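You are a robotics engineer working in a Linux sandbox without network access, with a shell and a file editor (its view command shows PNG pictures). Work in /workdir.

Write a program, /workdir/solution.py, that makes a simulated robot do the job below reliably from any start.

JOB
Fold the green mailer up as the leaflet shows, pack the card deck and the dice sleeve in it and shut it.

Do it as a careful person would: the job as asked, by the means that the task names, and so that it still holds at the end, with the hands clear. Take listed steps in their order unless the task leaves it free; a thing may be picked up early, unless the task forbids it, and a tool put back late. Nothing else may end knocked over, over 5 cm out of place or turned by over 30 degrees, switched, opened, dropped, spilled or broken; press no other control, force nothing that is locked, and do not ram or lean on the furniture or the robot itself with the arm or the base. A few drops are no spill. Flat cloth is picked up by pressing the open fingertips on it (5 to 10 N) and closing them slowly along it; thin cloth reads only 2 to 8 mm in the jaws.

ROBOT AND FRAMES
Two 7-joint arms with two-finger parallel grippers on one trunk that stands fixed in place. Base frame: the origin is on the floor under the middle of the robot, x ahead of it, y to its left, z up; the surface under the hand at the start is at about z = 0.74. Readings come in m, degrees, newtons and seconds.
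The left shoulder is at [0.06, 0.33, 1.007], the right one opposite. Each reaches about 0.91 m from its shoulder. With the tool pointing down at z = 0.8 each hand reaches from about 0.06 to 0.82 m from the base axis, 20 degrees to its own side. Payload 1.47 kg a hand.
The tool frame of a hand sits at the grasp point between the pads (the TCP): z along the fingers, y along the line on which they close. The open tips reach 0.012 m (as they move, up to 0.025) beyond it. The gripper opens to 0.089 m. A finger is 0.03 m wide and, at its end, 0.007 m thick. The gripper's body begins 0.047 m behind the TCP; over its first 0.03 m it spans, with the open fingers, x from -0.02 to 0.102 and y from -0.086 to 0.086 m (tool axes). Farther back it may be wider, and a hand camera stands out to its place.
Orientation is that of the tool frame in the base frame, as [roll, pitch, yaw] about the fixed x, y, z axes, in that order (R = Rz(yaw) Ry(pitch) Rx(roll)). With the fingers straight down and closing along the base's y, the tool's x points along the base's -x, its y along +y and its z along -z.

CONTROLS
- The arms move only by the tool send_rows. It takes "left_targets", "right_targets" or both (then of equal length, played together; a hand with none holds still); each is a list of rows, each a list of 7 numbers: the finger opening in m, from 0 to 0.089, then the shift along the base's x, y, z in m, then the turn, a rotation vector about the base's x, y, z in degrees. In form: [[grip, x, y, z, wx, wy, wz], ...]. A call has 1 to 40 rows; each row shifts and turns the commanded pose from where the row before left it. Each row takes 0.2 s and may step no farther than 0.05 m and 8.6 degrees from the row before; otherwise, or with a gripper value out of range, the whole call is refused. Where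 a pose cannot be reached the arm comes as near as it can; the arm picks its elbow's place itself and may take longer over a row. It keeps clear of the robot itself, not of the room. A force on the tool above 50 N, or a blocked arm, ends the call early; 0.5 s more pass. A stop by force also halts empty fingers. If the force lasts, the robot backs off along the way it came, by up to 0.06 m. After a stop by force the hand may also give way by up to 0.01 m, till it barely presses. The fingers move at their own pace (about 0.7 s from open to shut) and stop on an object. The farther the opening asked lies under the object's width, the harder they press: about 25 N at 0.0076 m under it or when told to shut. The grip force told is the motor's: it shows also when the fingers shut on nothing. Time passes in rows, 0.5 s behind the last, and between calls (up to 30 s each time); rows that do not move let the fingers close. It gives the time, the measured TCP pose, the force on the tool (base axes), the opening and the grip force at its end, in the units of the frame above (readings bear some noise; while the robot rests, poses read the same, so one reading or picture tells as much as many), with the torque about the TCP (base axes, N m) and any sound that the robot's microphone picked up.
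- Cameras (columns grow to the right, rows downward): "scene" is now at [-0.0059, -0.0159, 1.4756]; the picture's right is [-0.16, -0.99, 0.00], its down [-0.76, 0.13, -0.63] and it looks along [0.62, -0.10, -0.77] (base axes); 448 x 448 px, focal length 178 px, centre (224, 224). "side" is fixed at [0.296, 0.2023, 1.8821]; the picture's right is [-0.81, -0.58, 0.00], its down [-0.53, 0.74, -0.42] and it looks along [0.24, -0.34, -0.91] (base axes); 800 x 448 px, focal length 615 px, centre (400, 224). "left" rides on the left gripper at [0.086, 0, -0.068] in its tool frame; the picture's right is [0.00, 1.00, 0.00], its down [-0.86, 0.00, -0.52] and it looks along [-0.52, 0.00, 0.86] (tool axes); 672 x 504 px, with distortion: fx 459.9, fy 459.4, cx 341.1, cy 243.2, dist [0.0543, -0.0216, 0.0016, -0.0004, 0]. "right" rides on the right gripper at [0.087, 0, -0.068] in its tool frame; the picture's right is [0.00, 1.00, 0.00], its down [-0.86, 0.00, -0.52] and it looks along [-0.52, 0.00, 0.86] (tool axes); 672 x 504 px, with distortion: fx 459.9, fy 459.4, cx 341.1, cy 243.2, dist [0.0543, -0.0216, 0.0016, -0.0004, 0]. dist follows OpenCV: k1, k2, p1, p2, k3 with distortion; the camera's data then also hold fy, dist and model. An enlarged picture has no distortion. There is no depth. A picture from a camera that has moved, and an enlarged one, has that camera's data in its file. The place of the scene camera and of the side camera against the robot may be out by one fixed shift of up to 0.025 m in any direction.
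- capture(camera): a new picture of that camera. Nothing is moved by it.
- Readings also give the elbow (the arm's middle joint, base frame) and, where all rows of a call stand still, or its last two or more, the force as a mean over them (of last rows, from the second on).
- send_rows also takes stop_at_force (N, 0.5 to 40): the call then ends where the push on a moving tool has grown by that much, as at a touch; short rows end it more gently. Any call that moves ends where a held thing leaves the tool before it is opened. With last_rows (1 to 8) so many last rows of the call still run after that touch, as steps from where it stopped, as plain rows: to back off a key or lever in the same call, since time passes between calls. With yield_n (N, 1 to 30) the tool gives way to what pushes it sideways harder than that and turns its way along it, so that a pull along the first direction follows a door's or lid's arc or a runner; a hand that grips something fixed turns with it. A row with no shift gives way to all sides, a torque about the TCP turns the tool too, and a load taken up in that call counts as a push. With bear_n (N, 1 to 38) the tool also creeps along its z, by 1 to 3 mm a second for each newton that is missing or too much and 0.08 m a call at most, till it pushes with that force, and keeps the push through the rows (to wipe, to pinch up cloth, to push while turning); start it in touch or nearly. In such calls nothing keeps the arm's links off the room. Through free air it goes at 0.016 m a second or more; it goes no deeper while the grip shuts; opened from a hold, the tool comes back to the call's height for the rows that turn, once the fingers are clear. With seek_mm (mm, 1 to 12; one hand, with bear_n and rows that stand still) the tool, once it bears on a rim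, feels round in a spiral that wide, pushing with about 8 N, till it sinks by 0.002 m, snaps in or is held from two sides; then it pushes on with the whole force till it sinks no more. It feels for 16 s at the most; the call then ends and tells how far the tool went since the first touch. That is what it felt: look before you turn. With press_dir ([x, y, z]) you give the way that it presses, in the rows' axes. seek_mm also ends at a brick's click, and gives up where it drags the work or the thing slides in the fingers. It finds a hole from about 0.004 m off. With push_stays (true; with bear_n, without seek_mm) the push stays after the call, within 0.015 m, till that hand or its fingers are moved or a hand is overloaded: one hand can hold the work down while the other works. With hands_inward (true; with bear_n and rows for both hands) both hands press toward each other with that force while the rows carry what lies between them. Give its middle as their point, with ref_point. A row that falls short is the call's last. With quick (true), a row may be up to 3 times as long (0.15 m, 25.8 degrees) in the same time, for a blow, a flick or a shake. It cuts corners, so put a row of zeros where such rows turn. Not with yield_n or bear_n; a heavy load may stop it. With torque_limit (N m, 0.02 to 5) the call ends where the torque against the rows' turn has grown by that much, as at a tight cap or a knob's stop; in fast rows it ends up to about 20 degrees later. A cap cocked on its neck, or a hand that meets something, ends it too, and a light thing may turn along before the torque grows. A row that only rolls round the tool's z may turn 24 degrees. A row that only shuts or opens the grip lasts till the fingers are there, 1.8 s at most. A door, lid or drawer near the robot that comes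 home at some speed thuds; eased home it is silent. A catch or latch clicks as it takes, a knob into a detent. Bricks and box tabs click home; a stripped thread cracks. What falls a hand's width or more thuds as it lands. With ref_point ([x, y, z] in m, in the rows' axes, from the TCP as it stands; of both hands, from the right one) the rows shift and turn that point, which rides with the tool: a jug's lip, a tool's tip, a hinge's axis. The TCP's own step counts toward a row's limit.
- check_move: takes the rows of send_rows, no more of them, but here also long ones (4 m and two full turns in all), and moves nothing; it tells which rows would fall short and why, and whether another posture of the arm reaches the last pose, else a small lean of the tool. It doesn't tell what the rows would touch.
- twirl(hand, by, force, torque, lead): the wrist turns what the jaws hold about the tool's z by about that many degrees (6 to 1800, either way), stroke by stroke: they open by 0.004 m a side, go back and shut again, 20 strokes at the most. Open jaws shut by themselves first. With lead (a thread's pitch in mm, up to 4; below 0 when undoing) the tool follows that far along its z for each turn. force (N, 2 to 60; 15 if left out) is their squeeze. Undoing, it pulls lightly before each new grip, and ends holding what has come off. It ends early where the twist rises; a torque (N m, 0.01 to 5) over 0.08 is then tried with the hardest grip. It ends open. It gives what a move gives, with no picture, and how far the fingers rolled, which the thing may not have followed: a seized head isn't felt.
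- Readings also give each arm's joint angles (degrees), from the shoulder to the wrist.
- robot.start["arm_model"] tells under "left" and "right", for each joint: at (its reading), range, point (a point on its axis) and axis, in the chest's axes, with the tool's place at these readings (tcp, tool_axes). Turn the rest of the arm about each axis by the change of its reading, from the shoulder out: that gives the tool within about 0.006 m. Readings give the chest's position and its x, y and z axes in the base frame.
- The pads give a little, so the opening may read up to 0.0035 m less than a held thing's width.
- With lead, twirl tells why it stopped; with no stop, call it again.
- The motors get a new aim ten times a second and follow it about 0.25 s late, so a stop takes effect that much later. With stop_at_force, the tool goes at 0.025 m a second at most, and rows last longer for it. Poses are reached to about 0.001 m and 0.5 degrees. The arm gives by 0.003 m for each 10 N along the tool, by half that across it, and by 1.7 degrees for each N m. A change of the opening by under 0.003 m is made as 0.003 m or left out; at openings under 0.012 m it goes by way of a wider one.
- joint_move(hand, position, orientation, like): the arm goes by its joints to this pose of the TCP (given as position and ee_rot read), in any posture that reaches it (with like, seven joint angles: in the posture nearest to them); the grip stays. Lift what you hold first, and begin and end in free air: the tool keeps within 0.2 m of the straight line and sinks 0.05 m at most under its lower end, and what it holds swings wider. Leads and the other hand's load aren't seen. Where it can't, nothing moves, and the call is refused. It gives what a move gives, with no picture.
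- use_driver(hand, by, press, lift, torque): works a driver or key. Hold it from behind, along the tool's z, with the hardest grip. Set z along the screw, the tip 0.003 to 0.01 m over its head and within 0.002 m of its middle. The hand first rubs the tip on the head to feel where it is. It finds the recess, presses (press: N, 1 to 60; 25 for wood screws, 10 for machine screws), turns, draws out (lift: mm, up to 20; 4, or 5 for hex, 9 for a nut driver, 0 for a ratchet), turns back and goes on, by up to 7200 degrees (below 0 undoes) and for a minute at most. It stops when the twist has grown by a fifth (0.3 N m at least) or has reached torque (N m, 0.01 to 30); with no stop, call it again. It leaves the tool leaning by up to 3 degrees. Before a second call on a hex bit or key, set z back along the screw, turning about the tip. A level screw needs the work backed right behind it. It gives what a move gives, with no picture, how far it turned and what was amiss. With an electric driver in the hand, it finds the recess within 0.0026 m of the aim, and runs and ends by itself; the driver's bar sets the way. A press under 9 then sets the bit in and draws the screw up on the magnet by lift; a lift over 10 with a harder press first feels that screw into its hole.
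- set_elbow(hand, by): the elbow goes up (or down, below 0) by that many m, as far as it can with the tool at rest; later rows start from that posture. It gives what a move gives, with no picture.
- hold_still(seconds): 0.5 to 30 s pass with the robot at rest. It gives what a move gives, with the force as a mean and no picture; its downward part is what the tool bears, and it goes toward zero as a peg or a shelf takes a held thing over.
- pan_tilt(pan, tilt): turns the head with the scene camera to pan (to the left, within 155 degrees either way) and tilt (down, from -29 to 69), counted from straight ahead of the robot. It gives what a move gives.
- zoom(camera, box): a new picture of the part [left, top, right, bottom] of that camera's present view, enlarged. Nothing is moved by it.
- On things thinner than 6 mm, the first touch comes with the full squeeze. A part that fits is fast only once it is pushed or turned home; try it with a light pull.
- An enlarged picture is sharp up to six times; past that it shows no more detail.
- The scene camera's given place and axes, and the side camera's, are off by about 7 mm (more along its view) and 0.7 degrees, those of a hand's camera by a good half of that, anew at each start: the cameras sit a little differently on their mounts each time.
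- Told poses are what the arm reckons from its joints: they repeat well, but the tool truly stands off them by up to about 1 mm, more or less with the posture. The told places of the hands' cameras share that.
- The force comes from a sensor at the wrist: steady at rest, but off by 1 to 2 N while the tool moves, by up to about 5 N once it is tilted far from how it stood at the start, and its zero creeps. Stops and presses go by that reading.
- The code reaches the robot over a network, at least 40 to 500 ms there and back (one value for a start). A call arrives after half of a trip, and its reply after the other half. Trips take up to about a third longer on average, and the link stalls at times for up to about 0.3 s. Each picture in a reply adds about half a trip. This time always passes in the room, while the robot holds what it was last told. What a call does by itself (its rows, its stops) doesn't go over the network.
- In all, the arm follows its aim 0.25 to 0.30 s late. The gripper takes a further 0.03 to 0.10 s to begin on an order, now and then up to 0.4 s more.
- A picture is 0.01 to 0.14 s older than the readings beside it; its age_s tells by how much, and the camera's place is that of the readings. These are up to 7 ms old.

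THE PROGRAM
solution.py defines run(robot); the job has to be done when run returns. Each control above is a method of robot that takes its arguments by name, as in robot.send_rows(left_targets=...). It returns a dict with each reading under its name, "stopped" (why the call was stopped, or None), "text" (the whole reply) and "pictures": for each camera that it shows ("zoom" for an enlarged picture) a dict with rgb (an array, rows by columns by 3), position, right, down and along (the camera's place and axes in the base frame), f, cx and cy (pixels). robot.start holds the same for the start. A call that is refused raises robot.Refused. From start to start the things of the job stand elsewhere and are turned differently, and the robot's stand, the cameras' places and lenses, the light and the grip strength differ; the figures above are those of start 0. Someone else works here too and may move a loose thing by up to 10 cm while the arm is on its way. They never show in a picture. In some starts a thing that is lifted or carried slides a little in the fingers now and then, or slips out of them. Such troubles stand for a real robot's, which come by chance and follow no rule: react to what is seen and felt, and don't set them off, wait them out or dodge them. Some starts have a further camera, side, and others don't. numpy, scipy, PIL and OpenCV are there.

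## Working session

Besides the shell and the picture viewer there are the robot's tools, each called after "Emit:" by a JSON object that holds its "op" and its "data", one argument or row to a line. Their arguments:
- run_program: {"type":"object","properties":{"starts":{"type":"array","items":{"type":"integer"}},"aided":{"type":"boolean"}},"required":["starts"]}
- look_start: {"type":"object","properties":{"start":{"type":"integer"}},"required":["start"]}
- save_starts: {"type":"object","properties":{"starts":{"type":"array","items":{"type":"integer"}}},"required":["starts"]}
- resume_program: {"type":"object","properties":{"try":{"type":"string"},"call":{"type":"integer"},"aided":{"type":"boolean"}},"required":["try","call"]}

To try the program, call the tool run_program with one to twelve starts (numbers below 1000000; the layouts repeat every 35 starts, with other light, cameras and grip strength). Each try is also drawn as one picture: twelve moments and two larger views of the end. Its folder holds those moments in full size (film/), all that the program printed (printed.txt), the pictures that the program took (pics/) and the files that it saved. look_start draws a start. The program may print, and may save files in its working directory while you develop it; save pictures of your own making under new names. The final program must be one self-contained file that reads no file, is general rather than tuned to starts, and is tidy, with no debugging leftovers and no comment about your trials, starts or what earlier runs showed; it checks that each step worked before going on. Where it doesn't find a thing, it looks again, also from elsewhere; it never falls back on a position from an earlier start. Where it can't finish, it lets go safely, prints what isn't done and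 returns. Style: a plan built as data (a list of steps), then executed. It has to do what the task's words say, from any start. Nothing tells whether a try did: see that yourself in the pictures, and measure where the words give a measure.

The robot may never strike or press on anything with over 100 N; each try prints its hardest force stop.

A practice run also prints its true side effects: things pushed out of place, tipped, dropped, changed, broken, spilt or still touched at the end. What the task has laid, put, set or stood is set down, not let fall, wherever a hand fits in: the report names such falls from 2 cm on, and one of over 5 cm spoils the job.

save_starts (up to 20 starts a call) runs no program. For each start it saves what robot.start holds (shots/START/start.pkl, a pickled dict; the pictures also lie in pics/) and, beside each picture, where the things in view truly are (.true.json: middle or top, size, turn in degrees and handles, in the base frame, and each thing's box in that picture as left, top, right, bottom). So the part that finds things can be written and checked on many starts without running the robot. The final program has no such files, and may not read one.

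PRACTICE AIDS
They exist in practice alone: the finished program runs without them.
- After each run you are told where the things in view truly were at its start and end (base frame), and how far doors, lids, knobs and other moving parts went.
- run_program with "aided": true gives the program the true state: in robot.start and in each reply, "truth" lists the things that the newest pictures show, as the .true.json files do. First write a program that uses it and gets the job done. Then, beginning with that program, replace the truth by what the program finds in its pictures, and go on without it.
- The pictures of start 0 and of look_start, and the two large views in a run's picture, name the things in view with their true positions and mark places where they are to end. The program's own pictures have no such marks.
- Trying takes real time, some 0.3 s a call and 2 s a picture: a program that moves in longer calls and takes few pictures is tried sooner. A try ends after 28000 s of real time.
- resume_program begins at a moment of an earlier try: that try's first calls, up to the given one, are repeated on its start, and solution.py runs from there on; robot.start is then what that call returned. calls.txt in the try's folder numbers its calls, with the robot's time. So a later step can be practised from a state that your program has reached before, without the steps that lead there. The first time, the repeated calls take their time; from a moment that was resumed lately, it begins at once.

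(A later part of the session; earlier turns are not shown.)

View /tmp/s.png

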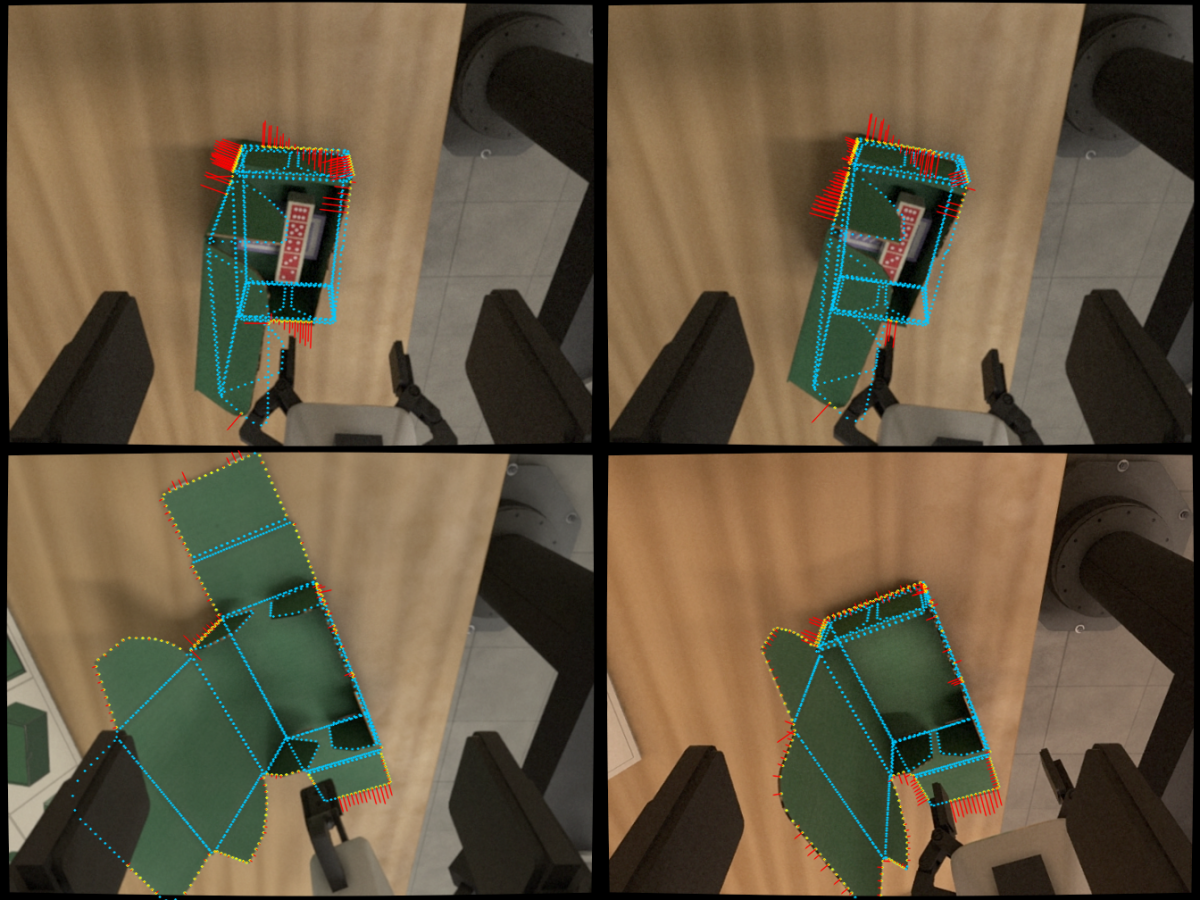

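```bash
cd /workdir && wc -l src/*.py && cat src/e_steps.py
```

```text
  212 src/a_geo.py
  177 src/b_arms.py
  233 src/c_eyes.py
  146 src/d_job.py
  578 src/e_steps.py
   61 src/f_run.py
 1407 total

# ---------------------------------------------------------------- holds on the mailer

def front_grip(mailer, side, height=34, opening=0, inside=0, camera=OUTWARD):
    """The jaws across the front wall, from over its free edge."""
    return mailer.frame("front") @ tool((48, -53.5 - height, inside), (-0.25, 1, 0), camera, opening, side=side)


def side_grip(pose, side, height):
    """The jaws across a side wall, leaning away from the lid."""
    return pose @ tool((88.3, 2, height), (0, 0.14, -1), (0, -1, 0), side=side)


def hold_front(job, side, height=34, then=()):
    """Pinches the standing front wall and sets it upright; `then` are the states to which it is to go."""
    arms, mailer = job.arms, job.mailer
    job.look()
    grips = [front_grip(state, side, height) for state in (mailer, *then)]
    arms.swing(side, front_grip(mailer, side, 120), *grips)
    job.confirm(-side)
    arms.jaws(side, 32)
    arms.go(side, grips[0], step=15, hold=1)
    job.pinch(side, "front")
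    job.glide({"front": max(88, mailer.angle["front"])})


def hold_side(job, side):
    """Pinches a side wall that is locked, or else both its ears, which then keep the other walls square."""
    arms, mailer, pose = job.arms, job.mailer, job.mailer.pose
    arms.swing(side, side_grip(pose, side, 130), side_grip(pose, side, 12))
    job.confirm(-side)
    assisted = not mailer.locked and not mailer.curled(-side)
    if assisted:
        raise_back(job, -side)
    arms.go(side, side_grip(pose, side, 90), opening=32)
    arms.go(side, side_grip(pose, side, 35 if side in mailer.locked else 22), step=15, hold=1)
    job.pinch(side, "floor", *((4.5, 9.5) if side in mailer.locked else (1, 4)))
    mailer.angle.update({("front ear", side): 90, ("back ear", side): 90})
    if assisted:
        job.let_go(-side)
    if not mailer.locked and min(mailer.angle["front"], mailer.angle["back"]) < 84:
        arms.go(side, side_grip(pose, side, 2), step=2, hold=2)
        arms.relieve(side, 4)
    mailer.angle["front"] = 90


def raise_back(job, side):
    """Holds the back wall upright by one of its ears."""
    arms, ear = job.arms, ("back ear", side)

    def grip(above):
        return job.mailer.frame(ear) @ tool((117.3, 86.5 + above, 0), (-0.45, -1, 0), (1, 0, 0), side=side)

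    arms.swing(side, grip(70), grip(0))
    arms.jaws(side, 24)
    arms.go(side, grip(0), step=15, hold=2)
    job.pinch(side, ear)
    job.glide({"back": 91}, hold=3)


def carry(job, side, goal):
    """Carries the held mailer just clear of the table, sets it down by feel and lets go."""
    arms, lifted = job.arms, shift(0, 0, 6)
    job.glide(pose=lifted @ job.mailer.pose)
    job.glide(pose=lifted @ goal)
    arms.go(side, shift(0, 0, -24) @ arms.aim[side], step=2, touch=4)
    arms.relieve(side)
    job.mailer.pose = goal
    job.let_go()


def put_at(job, goal, side=LEFT):
    """Brings the mailer to a place by its front wall, unless it stands there."""
    for _ in range(4):
        job.look()
        distance, angle = apart(job.mailer.pose, goal)
        if distance < 25 and angle < 8:
            return
        hold_front(job, side, 40, [Mailer(goal, job.mailer.angle)])
        carry(job, side, goal)
    raise Trouble("the mailer does not stay where it is put")


def bench(job):
    """Where the blank lies clear of the table's edge and of the leaflet."""
    return on_table(np.clip(480, job.edge + 100, job.edge + 160), 0, -90)


# ---------------------------------------------------------------- front wall, back wall and ears

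def drag_to_edge(job):
    """Slides the blank with two finger tips until its front wall hangs over the table's edge."""
    arms, mailer = job.arms, job.mailer

    def tips(pose, height):
        return {s: (tool(apply(pose, (s * 120, 10, height)), (0, s * 0.12, -1), (cosd(35), -s * sind(35), 0)), 0) for s in SIDES}

    for _ in range(6):
        job.edge = table_edge(job.look()) or job.edge
        start, goal = mailer.pose, on_table(job.edge + 76, 0, -90)
        u, v, _ = apply(np.linalg.inv(goal), start[:3, 3])
        distance, angle = apart(start, goal)
        if abs(u) < 30 and abs(v) < 10 and angle < 4:
            return
        count = int(max(distance / 10, angle / 4)) + 2
        way = [tips(between(start, goal, 1.1 * k / count), -6) for k in range(count + 1)]
        for s in SIDES:
            arms.swing(s, tips(start, 140)[s][0], way[0][s][0], way[-1][s][0])
        arms.play([tips(start, 10)], hold=2)
        arms.play(way[:1], step=4)
        arms.play(way[1:] + [tips(between(start, goal, 1.1), 30)])
    raise Trouble("the blank does not slide to the table's edge")


def fold_front(job):
    """One hand holds the blank down; the other lifts the overhanging wall, pinches it and creases it."""
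    arms, mailer = job.arms, job.mailer
< truncated lines 186-304 >
...rn((0, 1, 0), -8 * side, (-91 * side, 0, 0)))
        sweep((240, 10, 45), (205, 10, 45), step=15)
        sweep((198, 27, 45), step=8)
        job.glide(pose=pose)
        sweep((180, 50, 45), (155, 66, 42), (125, 74, 38), (100, 73, 36), step=8)
        sweep(*((90.5 - 14 * sind(a), 62.5 + 14 * cosd(a), lean, 0, 7) for a, lean in ((20, 32), (45, 26), (65, 18), (80, 10))), step=3)
        sweep((78, 64, 10, 0, -7), (77, 56, 10, 0, -7), step=3, hold=2)
        sweep((73, 66, 8, 0, -7), (62, 72, 0), step=4)
        sweep(*((62, 72, 0, opening) for opening in range(13, 64, 5)), hold=2)
        sweep((60, 65, 10, 62), (55, 62, 8, 52), step=5, hold=2)
    for point in ((51, 60, 6, 44), (50, 55, 5, 44), (52, 42, 3, 40.5), (61, 31, 1, 31), (70, 25, 0, 22)):
        sweep(point, step=5, hold=2)
        require(arms.push(side) < 13, "the side flap is in the fingers' way")
    sweep((75, 26, 0, 17), (79, 31, 0, 13), (82, 35, 0, 8), step=2, hold=2)
    sweep((88, 37, 0), hold=3)
    job.pinch(side, "floor", 4.5, 12)
    arms.clicks = 0
    for height in (22, 17, 13, 9, 5):
        if arms.clicks < 2 and arms.push(side) < 36:
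            sweep((88, height, 0), step=2, hold=1)
    arms.relieve(side)
    arms.jaws(side, 20)
    del job.holds[side]
    sweep((78, 90, 0, 20))
    for v in (0, 20, -20):
        for height in (90, 68, 62, 59, 56, 53, 50, 68):
            if arms.clicks < 2:
                arms.go(side, shift(*v * pose[:3, 1]) @ mark(88, height, 0)[0], opening=0, step=3 + 12 * (height > 65), hold=1)
    sweep((88, 110, 0, arms.grip[side]))
    arms.go(side, shift(0, -side * 90, 60) @ arms.aim[side])
    require(arms.clicks, "the tabs did not click into their slots")
    mailer.locked.add(side)
    mailer.angle.update({(panel, side): 90 for panel in ("outer", "ridge", "inner", "front ear", "back ear")})


# ---------------------------------------------------------------- deck and dice

def facing(side, azimuth):
    """A level direction, given by its azimuth for the left hand."""
    return np.array([cosd(azimuth), -side * sind(azimuth), 0])


def hover(job, item):
    """Brings a hand over an item until its camera sees it there; gives the hand, its azimuth and its grip."""
    arms = job.arms
    side = LEFT if item.pose[1, 3] > 0 else RIGHT
    job.stand_by(-side)
    x, y, _ = item.pose[:3, 3] - arms.kinematics[side].points[0]
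    azimuth, item.seen = max(math.degrees(math.atan2(-side * y, x)), 10) - 60, False
    for attempt in range(5):
        azimuth = wrap(-side * yaw_of(item.pose), 180, azimuth - 90)
        grip = reachable_grip(job, side, item, azimuth)
        above = shift(0, 0, 110) @ grip
        distance, angle = apart(arms.aim[side], above)
        if attempt and distance < 8 and angle < 6:
            return side, azimuth, grip
        if attempt == 0 or angle > 30:
            arms.swing(side, above, grip)
        arms.go(side, above, opening=min(89, item.width + 40), hold=2)
        item.seen = locate_item(item, [job.eyes.view(NAME[side])], around(item.pose, 120, 5))
        if not item.seen:
            break
    return None


def find(job, item):
    """Looks for an item where it was last, then all over the table, and ends with a hand over it."""
    approach = item.seen and hover(job, item)
    for views, area in () if approach else job.vantages():
        if locate_item(item, views, area, close=False):
            beside_tray = not job.mailer.locked or apart(item.pose, job.mailer.pose)[0] > 100
            approach = beside_tray and hover(job, item)
        if approach:
            break
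    require(approach, f"the {item.name} is not to be found")
    return approach


def take(job, side, item, grip):
    """Takes an item across its width and lifts it; gives the hand's pose on the item."""
    arms = job.arms
    arms.go(side, shift(0, 0, 110) @ grip, shift(0, 0, 30) @ grip)
    arms.go(side, grip, step=5, hold=1, touch=10)
    require(apart(arms.pose(side), grip)[0] < 6, f"the fingers came down on the {item.name}")
    arms.go(side, grip)
    job.pinch(side, item, item.width - 7, item.width + 5, item.width - 10)
    item.way_back = [shift(0, 0, 40) @ grip]
    arms.go(side, *item.way_back, step=15)
    require(arms.opening(side) > item.width - 8, f"the {item.name} slipped out")
    return np.linalg.inv(item.pose) @ grip


def reachable_grip(job, side, item, azimuth):
    """The most upright grip on an item that the arm reaches."""
    ahead = facing(side, azimuth)
    across = np.cross(DOWN, ahead)
    place = item.pose[:3, 3] + ahead * (12 if item is job.deck else 0)
    out = unit((place - job.arms.kinematics[side].points[0]) * (1, 1, 0))
    for pitch, roll in ((0, 0), (10, 0), (15, 5), (25, 10), (35, 13)):
        along = DOWN + ahead * np.sign(ahead @ out) * sind(pitch) + across * np.sign(across @ out) * sind(roll)
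        height = max(6, 2 + 15 * sind(pitch) + (item.width / 2 + 14) * sind(roll))
        grip = tool(place + (0, 0, height), along, ahead, item.width)
        if job.arms.kinematics[side].posture([shift(0, 0, 110) @ grip, grip])[1] > 10:
            return grip
    raise Trouble(f"the {item.name} is out of reach")


def swivel(side, start, azimuth, goal, goal_azimuth):
    """Poses from start to goal that turn the wrist the way that keeps it within its range."""
    twist = -side * (goal_azimuth - azimuth)
    count = 1 + int(abs(twist) / 45)
    untwisted = pose_of(turn((0, 0, 1), -twist)[:3, :3] @ goal[:3, :3], goal[:3, 3])
    poses = [between(start, untwisted, k / count) for k in range(1, count + 1)]
    return [turn((0, 0, 1), twist * k / count, pose[:3, 3]) @ pose for k, pose in enumerate(poses, 1)]


def bring(job, side, item, *way):
    """Carries the held item along a way, by which it can also be brought back."""
    item.way_back = [*way[::-1], *item.way_back]
    job.arms.go(side, *way, hold=1)
    require(job.arms.opening(side) > item.width - 8, f"the {item.name} slipped out")


def set_down(job, side, item, goal):
    """Lowers the held item until it rests, and lets go."""
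    arms = job.arms
    arms.go(side, shift(0, 0, -2) @ goal, step=5, hold=1, touch=7)
    require(arms.pose(side)[2, 3] < goal[2, 3] + 18, f"something is in the way of the {item.name}")
    arms.jaws(side, item.width + 8)
    del job.holds[side]
    arms.go(side, shift(0, 0, 70) @ arms.aim[side], step=15)


def clear_away(job, item):
    """Puts an item aside where the blank will not sweep it along."""
    side, _, grip = find(job, item)
    if abs(item.pose[1, 3]) > 390:
        return
    hold = take(job, side, item, grip)
    place = on_table(max(470, job.edge + 110), -410 * side, yaw_of(item.pose), 0)
    bring(job, side, item, shift(0, 0, 40) @ place @ hold)
    set_down(job, side, item, place @ hold)
    item.pose = place


def in_tray(job, item):
    """Whether an item is seen to lie in the tray."""
    views, tray, before = job.look(), job.mailer.pose, item.pose
    finds = []
    for level in (CARD,) if item is job.deck else (CARD, CARD + job.deck.height):
        item.pose = on_table(0, 0, 0, level)
        if locate_item(item, views, around(tray, 70, 4)):
            finds.append((fit(item, views), item.pose))
    item.pose = max(finds, key=lambda find: find[0])[1] if finds else before
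    return bool(finds) and all(abs(apply(np.linalg.inv(tray), item.pose[:3, 3])[:2]) < (80, 50))


def berth(job, item, side=RIGHT):
    """Where an item is to lie, the deck on the tray's floor and the dice across it, and the hand's pose on it."""
    pose = job.mailer.pose
    if item is job.deck:
        return pose @ shift(0, 3, 0.75) @ turn((0, 0, 1), 90), pose @ tool((0, -9, 6.75), DOWN, FORWARD, item.width)
    return pose @ shift(0, -14, 20.5), pose @ tool((0, -14, 26.5), (0, 0.11, -1), INWARD, item.width, side=side)


def fetch(job, item):
    """Takes an item from the table and brings it into the tray from the side, in front of the open lid."""
    pose = job.mailer.pose
    side, azimuth, grip = find(job, item)
    hold = take(job, side, item, grip)
    goal = shift(0, 0, hold[2, 3] + finger_reach(item.width) * hold[2, 2] - 6) @ berth(job, item, side)[1]
    lift, goal_azimuth = (shift(0, 0, 75), -150) if item is job.deck else (shift(0, 0, 55), -60)
    forward = shift(*-20 * pose[:3, 1])
    beside = shift(*side * 270 * pose[:3, 0]) @ forward @ lift @ turn((0, 0, 1), -side * 30, goal[:3, 3]) @ goal
    raised = shift(0, 0, 75) @ grip
    bring(job, side, item, raised, *swivel(side, raised, azimuth, beside, goal_azimuth - side * (yaw_of(pose) + 90)))
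    job.confirm(-side)
    bring(job, side, item, forward @ lift @ goal, lift @ goal)
    set_down(job, side, item, goal)
    job.arms.go(side, shift(0, 0, 40) @ forward @ forward @ job.arms.aim[side])


def settle(job, item):
    """Moves an item within the tray until it lies clear of where the wings and the tuck will go."""
    arms = job.arms
    for _ in range(4):
        require(in_tray(job, item), f"the {item.name} does not lie in the tray")
        u, v, _ = apply(np.linalg.inv(job.mailer.pose) @ item.pose, item.faces["top"]).T
        if abs(u).max() < 68 and -48 < v.min() and v.max() < 57:
            return
        place, goal = berth(job, item)
        twist = turn((0, 0, 1), wrap(yaw_of(item.pose) - yaw_of(place), 180), place[:3, 3])
        grip = shift(*difference(place, item.pose)[0]) @ twist @ goal
        arms.jaws(LEFT, item.width + 14)
        arms.swing(LEFT, shift(0, 0, 110) @ grip, grip, goal)
        take(job, LEFT, item, grip)
        bring(job, LEFT, item, shift(0, 0, 40) @ goal)
        set_down(job, LEFT, item, goal)
    raise Trouble(f"the {item.name} does not stay in its place")


def pack(job, item):
    put_at(job, HOME)
    if not in_tray(job, item):
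        fetch(job, item)
    settle(job, item)


# ---------------------------------------------------------------- the lid

def wing_mark(pose, side, u, v, opening=0, z=98):
    """The hand from the side, the upper corner of its front finger's tip at (u, v, z)."""
    camera = unit((1, 0, -1))
    return pose @ tool((u, v, z) + 15.5 * camera, (-1, 0, -1), camera, opening, opening / 2, side=side), opening


def squeeze_wing(job, side):
    """Sweeps a wing forward and squeezes it flat on the lid, so that it springs back to a right angle."""
    arms, pose = job.arms, job.mailer.pose

    def sweep(*way, **how):
        arms.trace(side, *(wing_mark(pose, side, *point) for point in way), **how)

    arms.swing(side, *(wing_mark(pose, side, *point)[0] for point in ((170, 85, 0, 150), (115, 72), (55, 53))))
    sweep((150, 80), (115, 76), hold=1)
    sweep((115, 62), (111, 46), (100, 33), (90, 27), step=5)
    sweep((90, 27, 34), hold=3)
    sweep((78, 24, 34), (66, 27, 31), step=5, hold=1)
    sweep((56, 36, 22), (53, 44, 13), (53, 52.5), step=4, hold=10)
    job.pinch(side, "lid", 3.5, 10)
    job.mailer.angle["wing", side] = 172


def release_wing(job, side):
    pose = job.mailer.pose
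    job.arms.trace(side, wing_mark(pose, side, 55, 27, 32), step=8)
    job.arms.trace(side, wing_mark(pose, side, 125, 27, 32, 115), step=15)
    del job.holds[side]
    job.mailer.angle["wing", side] = 97


def fold_tuck(job):
    """The left hand sweeps the tuck forward and down while the right one holds the lid."""
    arms, pose = job.arms, job.mailer.pose

    def mark(ahead, above, opening=0):
        return pose @ tool((-15, 53.5 - ahead, 166 + above), (0.1, 0, -1), (-1, 0, 0), opening, -opening / 2), opening

    def sweep(*way, **how):
        arms.trace(LEFT, *(mark(*point) for point in way), **how)

    arms.swing(LEFT, mark(-30, 80)[0], mark(30, -30, 34)[0])
    sweep((-24, 35), hold=1)
    sweep((-8, 35), (10, 31), (24, 19), (30, 8), step=5)
    sweep((30, 8, 37), hold=3)
    sweep((33, -5, 37), (29, -18, 33), step=5, hold=1)
    sweep((24, -23, 28), step=4, hold=4)
    sweep((30, -20, 34), (30, 45, 34), step=10)
    job.mailer.angle["tuck"] = 70


def fold_flaps(job):
    """Folds the wings and the tuck; as long as the dice can be reached, they are kept clear of them."""
    within_reach = job.mailer.angle["tuck"] < 30
    if within_reach:
        pack(job, job.dice)
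    put_at(job, HOME)
    hold_front(job, LEFT, 46)
    squeeze_wing(job, RIGHT)
    job.let_go(LEFT)
    job.arms.go(LEFT, shift(-40, 80, 40) @ job.arms.aim[LEFT])
    if within_reach:
        settle(job, job.dice)
    fold_tuck(job)
    squeeze_wing(job, LEFT)
    for side in SIDES:
        release_wing(job, side)


def shut_lid(job):
    """The right hand steadies the tray; the left one, astride the lid's edge, steers the tuck in."""
    arms, mailer = job.arms, job.mailer
    if mailer.angle["lid"] > 66:
        return
    job.look()
    pose = mailer.pose

    def lid(angle):
        return pose @ turn((1, 0, 0), angle, (0, 53.5, 62))

    def weight(height):
        camera = np.array([cosd(18), 0, -sind(18)])
        return pose @ tool((87.5, -10, height) + 15.5 * camera, (-sind(18), 0, -cosd(18)), camera, 50)

    def astride(angle, corner=66):
        lean = lerp(8, 56, angle / 70)
        depth = 28 * cosd(corner - lean)
        opening = 28 * sind(corner - lean) + depth * sind(lean) / cosd(lean) + 2
        at = (-10, 54.5, 166 - depth / cosd(lean))
        return lid(angle) @ tool(at, (0, -sind(lean), -cosd(lean)), (-1, 0, 0), opening, opening / 2), opening

    def presser(angle):
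        at = apply(np.linalg.inv(pose) @ lid(angle), (-10, 54.5, 117))
        return pose @ tool(at, DOWN, (-1, 0, 0), 72, 36)

    arms.swing(RIGHT, weight(120), weight(58))
    job.confirm(LEFT)
    arms.go(RIGHT, weight(70), opening=50, step=15)
    arms.go(RIGHT, weight(58), step=3, hold=1)
    angles = np.linspace(max(mailer.angle["lid"], 0), 70, 21)
    first, opening = astride(angles[0])
    arms.swing(LEFT, first @ shift(0, 0, -50), first, astride(70)[0], presser(90))
    arms.go(LEFT, first @ shift(0, 0, -25), opening=opening + 16)
    arms.go(LEFT, first, step=5)
    arms.jaws(LEFT, opening)
    arms.trace(LEFT, *(astride(a) for a in angles[1:]), hold=2)
    arms.trace(LEFT, (between(arms.aim[LEFT], presser(70), 0.5), 59), (presser(70), 72), hold=1)
    arms.go(LEFT, *(presser(a) for a in (78, 85, 90, 95)), step=3, hold=50)
    mailer.angle.update({"lid": 90, "tuck": 90})
    arms.go(RIGHT, weight(66), step=2)
    arms.back_off(RIGHT, 80)
    arms.go(LEFT, shift(0, 0, 10) @ arms.aim[LEFT], step=2)
    arms.back_off(LEFT, 50)


def press_lid(job):
    """Presses the lid's front edge home if it has sprung back."""
    arms = job.arms
    if job.mailer.angle["lid"] >= 88:
        return
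    job.stand_by(RIGHT)

    def tip(height):
        return job.mailer.pose @ tool((0, -38, height), DOWN, (-1, 0, 0))

    arms.swing(LEFT, tip(120), tip(55))
    arms.go(LEFT, tip(100), opening=0, hold=2)
    arms.go(LEFT, tip(54), step=3, hold=1, touch=22)
    arms.wait(15)
    arms.go(LEFT, tip(68), step=2)
    arms.go(LEFT, tip(120))
    job.mailer.angle.update({"lid": 90, "tuck": 90})
```

```bash
cd /workdir && cat src/d_job.py src/f_run.py
```

```text
# ---------------------------------------------------------------- the job

HOME = on_table(510, 0, -90)


class Job:
    """The robot, what it knows of the things, and what its hands hold."""

    def __init__(self, robot):
        self.arms, self.eyes = Arms(robot), Eyes(robot)
        self.mailer = Mailer(HOME)
        self.deck = Item("card deck", "purple", "purple", 91, 59, 19)
        self.dice = Item("dice sleeve", "red", "pale", 104, 26, 22)
        self.edge = None
        self.holds = {}
        self.sight, self.sighted = [], None

    def pinch(self, side, what, least=1.0, most=4.0, opening=0):
        """Shuts the jaws gently and tells by their width whether they hold what they should."""
        for stage in (most + 12, most + 4):
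            if stage < self.arms.grip[side] - 3:
                self.arms.jaws(side, stage)
        width = self.arms.jaws(side, opening)
        require(least < width < most, f"the {NAME[side]} hand shut to {width:.1f} mm and missed its hold")
        self.holds[side] = what

    def let_go(self, *sides):
        for side in sides or list(self.holds):
            self.arms.jaws(side, 28)
            del self.holds[side]
            self.arms.back_off(side, 70)

    def glide(self, angles=None, pose=None, **how):
        """Folds and moves the mailer by the hands that hold it, each riding on its panel."""
        mailer, arms, angles = self.mailer, self.arms, angles or {}
        seats = {s: np.linalg.inv(mailer.frame(panel)) @ arms.aim[s] for s, panel in self.holds.items()}
        start, before = mailer.pose, dict(mailer.angle)
        distance, twist = apart(start, start if pose is None else pose)
        count = math.ceil(max(1, distance / 12, twist / 3, *(abs(a - before[p]) / 6 for p, a in angles.items())))
        frames = []
        for t in np.arange(1, count + 1) / count:
            mailer.pose = start if pose is None else between(start, pose, t)
            mailer.angle.update({panel: lerp(before[panel], angle, t) for panel, angle in angles.items()})
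            frames.append({s: (mailer.frame(panel) @ seats[s], None) for s, panel in self.holds.items()})
        arms.play(frames, **how)
        require(all(arms.opening(s) > 1 for s in self.holds), "the card slipped out of the fingers")

    def lookout(self, side, away=160):
        """The pose from which a hand's camera sees the whole mailer from its side."""
        x, y = self.mailer.pose[:2, 3]
        return self.arms.aloft(side, tool((x, y - side * away, TABLE), DOWN, (0, -side, 0)))

    def stand_by(self, side):
        goal = self.lookout(side, 330)
        if apart(self.arms.aim[side], goal)[1] < 1:
            self.arms.go(side, goal, step=45)
        else:
            self.arms.swing(side, goal)

    def free_hands(self):
        return sorted((s for s in SIDES if s not in self.holds), key=lambda s: self.arms.aim[s][2, 3])

    def view_from(self, side, pose):
        if max(apart(self.arms.aim[side], pose)) > 25:
            self.arms.swing(side, pose)
        if self.arms.grip[side] < 80:
            self.arms.jaws(side, 89)
        return self.eyes.view(NAME[side])

    def vantages(self):
        """Views of the table from one place after another, each with the area that it is searched in."""
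        table = (self.edge + np.arange(0, 420, 8), np.arange(-600, 601, 7))
        for side in self.free_hands():
            self.stand_by(side)
        yield [self.eyes.view("scene")], table
        for side in self.free_hands():
            for y, outward in ((330, 1), (200, -1)):
                pose = tool((self.edge + 200, -side * y, TABLE), DOWN, (0, -side * outward, 0))
                yield [self.view_from(side, self.arms.aloft(side, pose))], table
            self.stand_by(side)

    def look(self, *creases):
        """Finds the mailer with the cameras of the free hands, and gauges the given creases."""
        mailer, vantages = self.mailer, self.vantages()
        if self.sighted is self.arms.reply and not creases:
            return self.sight
        for _ in range(4):
            expected = mailer.pose
            self.sight = [self.view_from(side, self.lookout(side)) for side in self.free_hands()]
            if locate_mailer(mailer, self.sight, around(expected, 130, 10), creases):
                if apart(expected, mailer.pose)[0] < 50:
                    self.sighted = self.arms.reply
                    return self.sight
            elif not any(locate_mailer(mailer, views, area, creases) for views, area in vantages):
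                break
        raise Trouble("the mailer is not to be found")

    def confirm(self, side):
        """Makes sure with a hand's camera that the mailer is still where it was seen."""
        require(agreement(self.mailer, self.eyes.view(NAME[side])) > 0.7, "the mailer has moved")

    def stand_clear(self):
        """Puts down or lets go what the hands hold, and takes them up and away."""
        arms = self.arms
        for side in sorted(SIDES, key=lambda s: s in self.holds):
            held = self.holds.pop(side, None)
            if isinstance(held, Item) and arms.opening(side) > held.width - 8:
                arms.go(side, shift(0, 0, 20) @ arms.aim[side], *held.way_back)
                arms.go(side, shift(0, 0, -42) @ arms.aim[side], step=5, touch=7)
            if arms.aim[side][2, 3] < arms.HIGH - 20:
                arms.relieve(side)
                if held or arms.opening(side) > arms.grip[side] + 1:
                    arms.jaws(side, min(89, arms.opening(side) + 20))
                arms.back_off(side, 70)
        for side in self.free_hands():
            self.stand_by(side)
        self.sighted = None


def survey(job):
    """Finds the table's edge and the blank: roughly with the head's camera, then with the hands'."""
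    job.eyes.robot.pan_tilt(pan=0, tilt=55)
    for side in sorted(SIDES, key=lambda s: -s * job.arms.aim[s][1, 3]):
        job.stand_by(side)
    scene = [job.eyes.view("scene")]
    job.edge = table_edge(scene) or table_edge([job.eyes.view(NAME[side]) for side in SIDES])
    require(job.edge, "the table's edge is not to be found")
    locate_mailer(job.mailer, scene, (job.edge + np.arange(50, 400, 15), np.arange(-400, 401, 15)))
    job.edge = table_edge(job.look()) or job.edge


def calibrate(job):
    """Learns how the hand cameras sit on their mounts, from views all round the flat blank."""
    job.look()
    views, (x, y) = [], job.mailer.pose[:2, 3]
    for side in SIDES:
        job.stand_by(-side)
        for ahead, aside, azimuth in ((150, 60, 25), (20, 170, 90), (-60, 40, -140)):
            pose = tool((x + ahead, y - side * aside, TABLE), DOWN, facing(side, azimuth))
            views.append(job.view_from(side, job.arms.aloft(side, pose)))
    fit(job.mailer, views, learn=True)
    if min(agreement(job.mailer, view) for view in views) < 0.7:
        job.eyes.mounts.clear()
        raise Trouble("the views of the blank do not agree")
    job.edge = table_edge(views) or job.edge


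# ---------------------------------------------------------------- the plan

def plan(job):
    """The steps in their order: (what it does, action, its arguments, the angles that creases must then have)."""
    def ears(side):
        return {("front ear", side): (70, 112), ("back ear", side): (70, 112)}

    return [
        ("find the blank", survey, (), {}),
        ("put the card deck aside", clear_away, (job.deck,), {}),
        ("put the dice sleeve aside", clear_away, (job.dice,), {}),
        ("slide the blank to the table's edge", drag_to_edge, (), {}),
        ("calibrate the hand cameras", calibrate, (), {}),
        ("fold up the front wall", fold_front, (), {"front": (82, 100)}),
        ("fold up the back wall", fold_back, (), {"back": (60, 105)}),
        ("fold in the right ears", fold_ears, (RIGHT,), ears(RIGHT)),
        ("fold in the left ears", fold_ears, (LEFT,), ears(LEFT)),
        ("roll in the right side wall", roll_side, (RIGHT,), {("outer", RIGHT): (84, 96)}),
        ("roll in the left side wall", roll_side, (LEFT,), {("outer", LEFT): (84, 96)}),
        ("pack the card deck", pack, (job.deck,), {}),
        ("pack the dice sleeve", pack, (job.dice,), {}),
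        ("fold the wings and the tuck", fold_flaps, (),
         {"tuck": (55, 110), ("wing", LEFT): (86, 125), ("wing", RIGHT): (86, 125)}),
        ("shut the lid", shut_lid, (), {"lid": (66, 96)}),
        ("press the lid home", press_lid, (), {"lid": (88, 96)}),
    ]


def carry_out(job, action, arguments, angles, again):
    """Does one step and checks it; a step that is done again starts from a new look."""
    if again:
        job.stand_clear()
        if action is not survey:
            job.look(*angles)
    action(job, *arguments)
    job.let_go()
    if angles:
        job.look(*angles)
    for crease, (least, most) in angles.items():
        require(least <= job.mailer.angle[crease] <= most, f"a crease stands at {job.mailer.angle[crease]:.0f} degrees")


def run(robot):
    job = Job(robot)
    steps, failures = plan(job), 0
    mishaps = (Trouble, robot.Refused, ValueError, cv2.error)
    while steps and failures < 4:
        name, *step = steps[0]
        try:
            carry_out(job, *step, again=failures > 0)
            steps, failures = steps[1:], 0
        except mishaps as trouble:
            print(f"Could not {name}: {trouble}")
            failures += 1
    try:
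        job.stand_clear()
    except mishaps as trouble:
        print(f"Could not take the hands clear: {trouble}")
    print("Not done: " + "; ".join(step[0] for step in steps) if steps else "The mailer is folded, packed and shut.")
```

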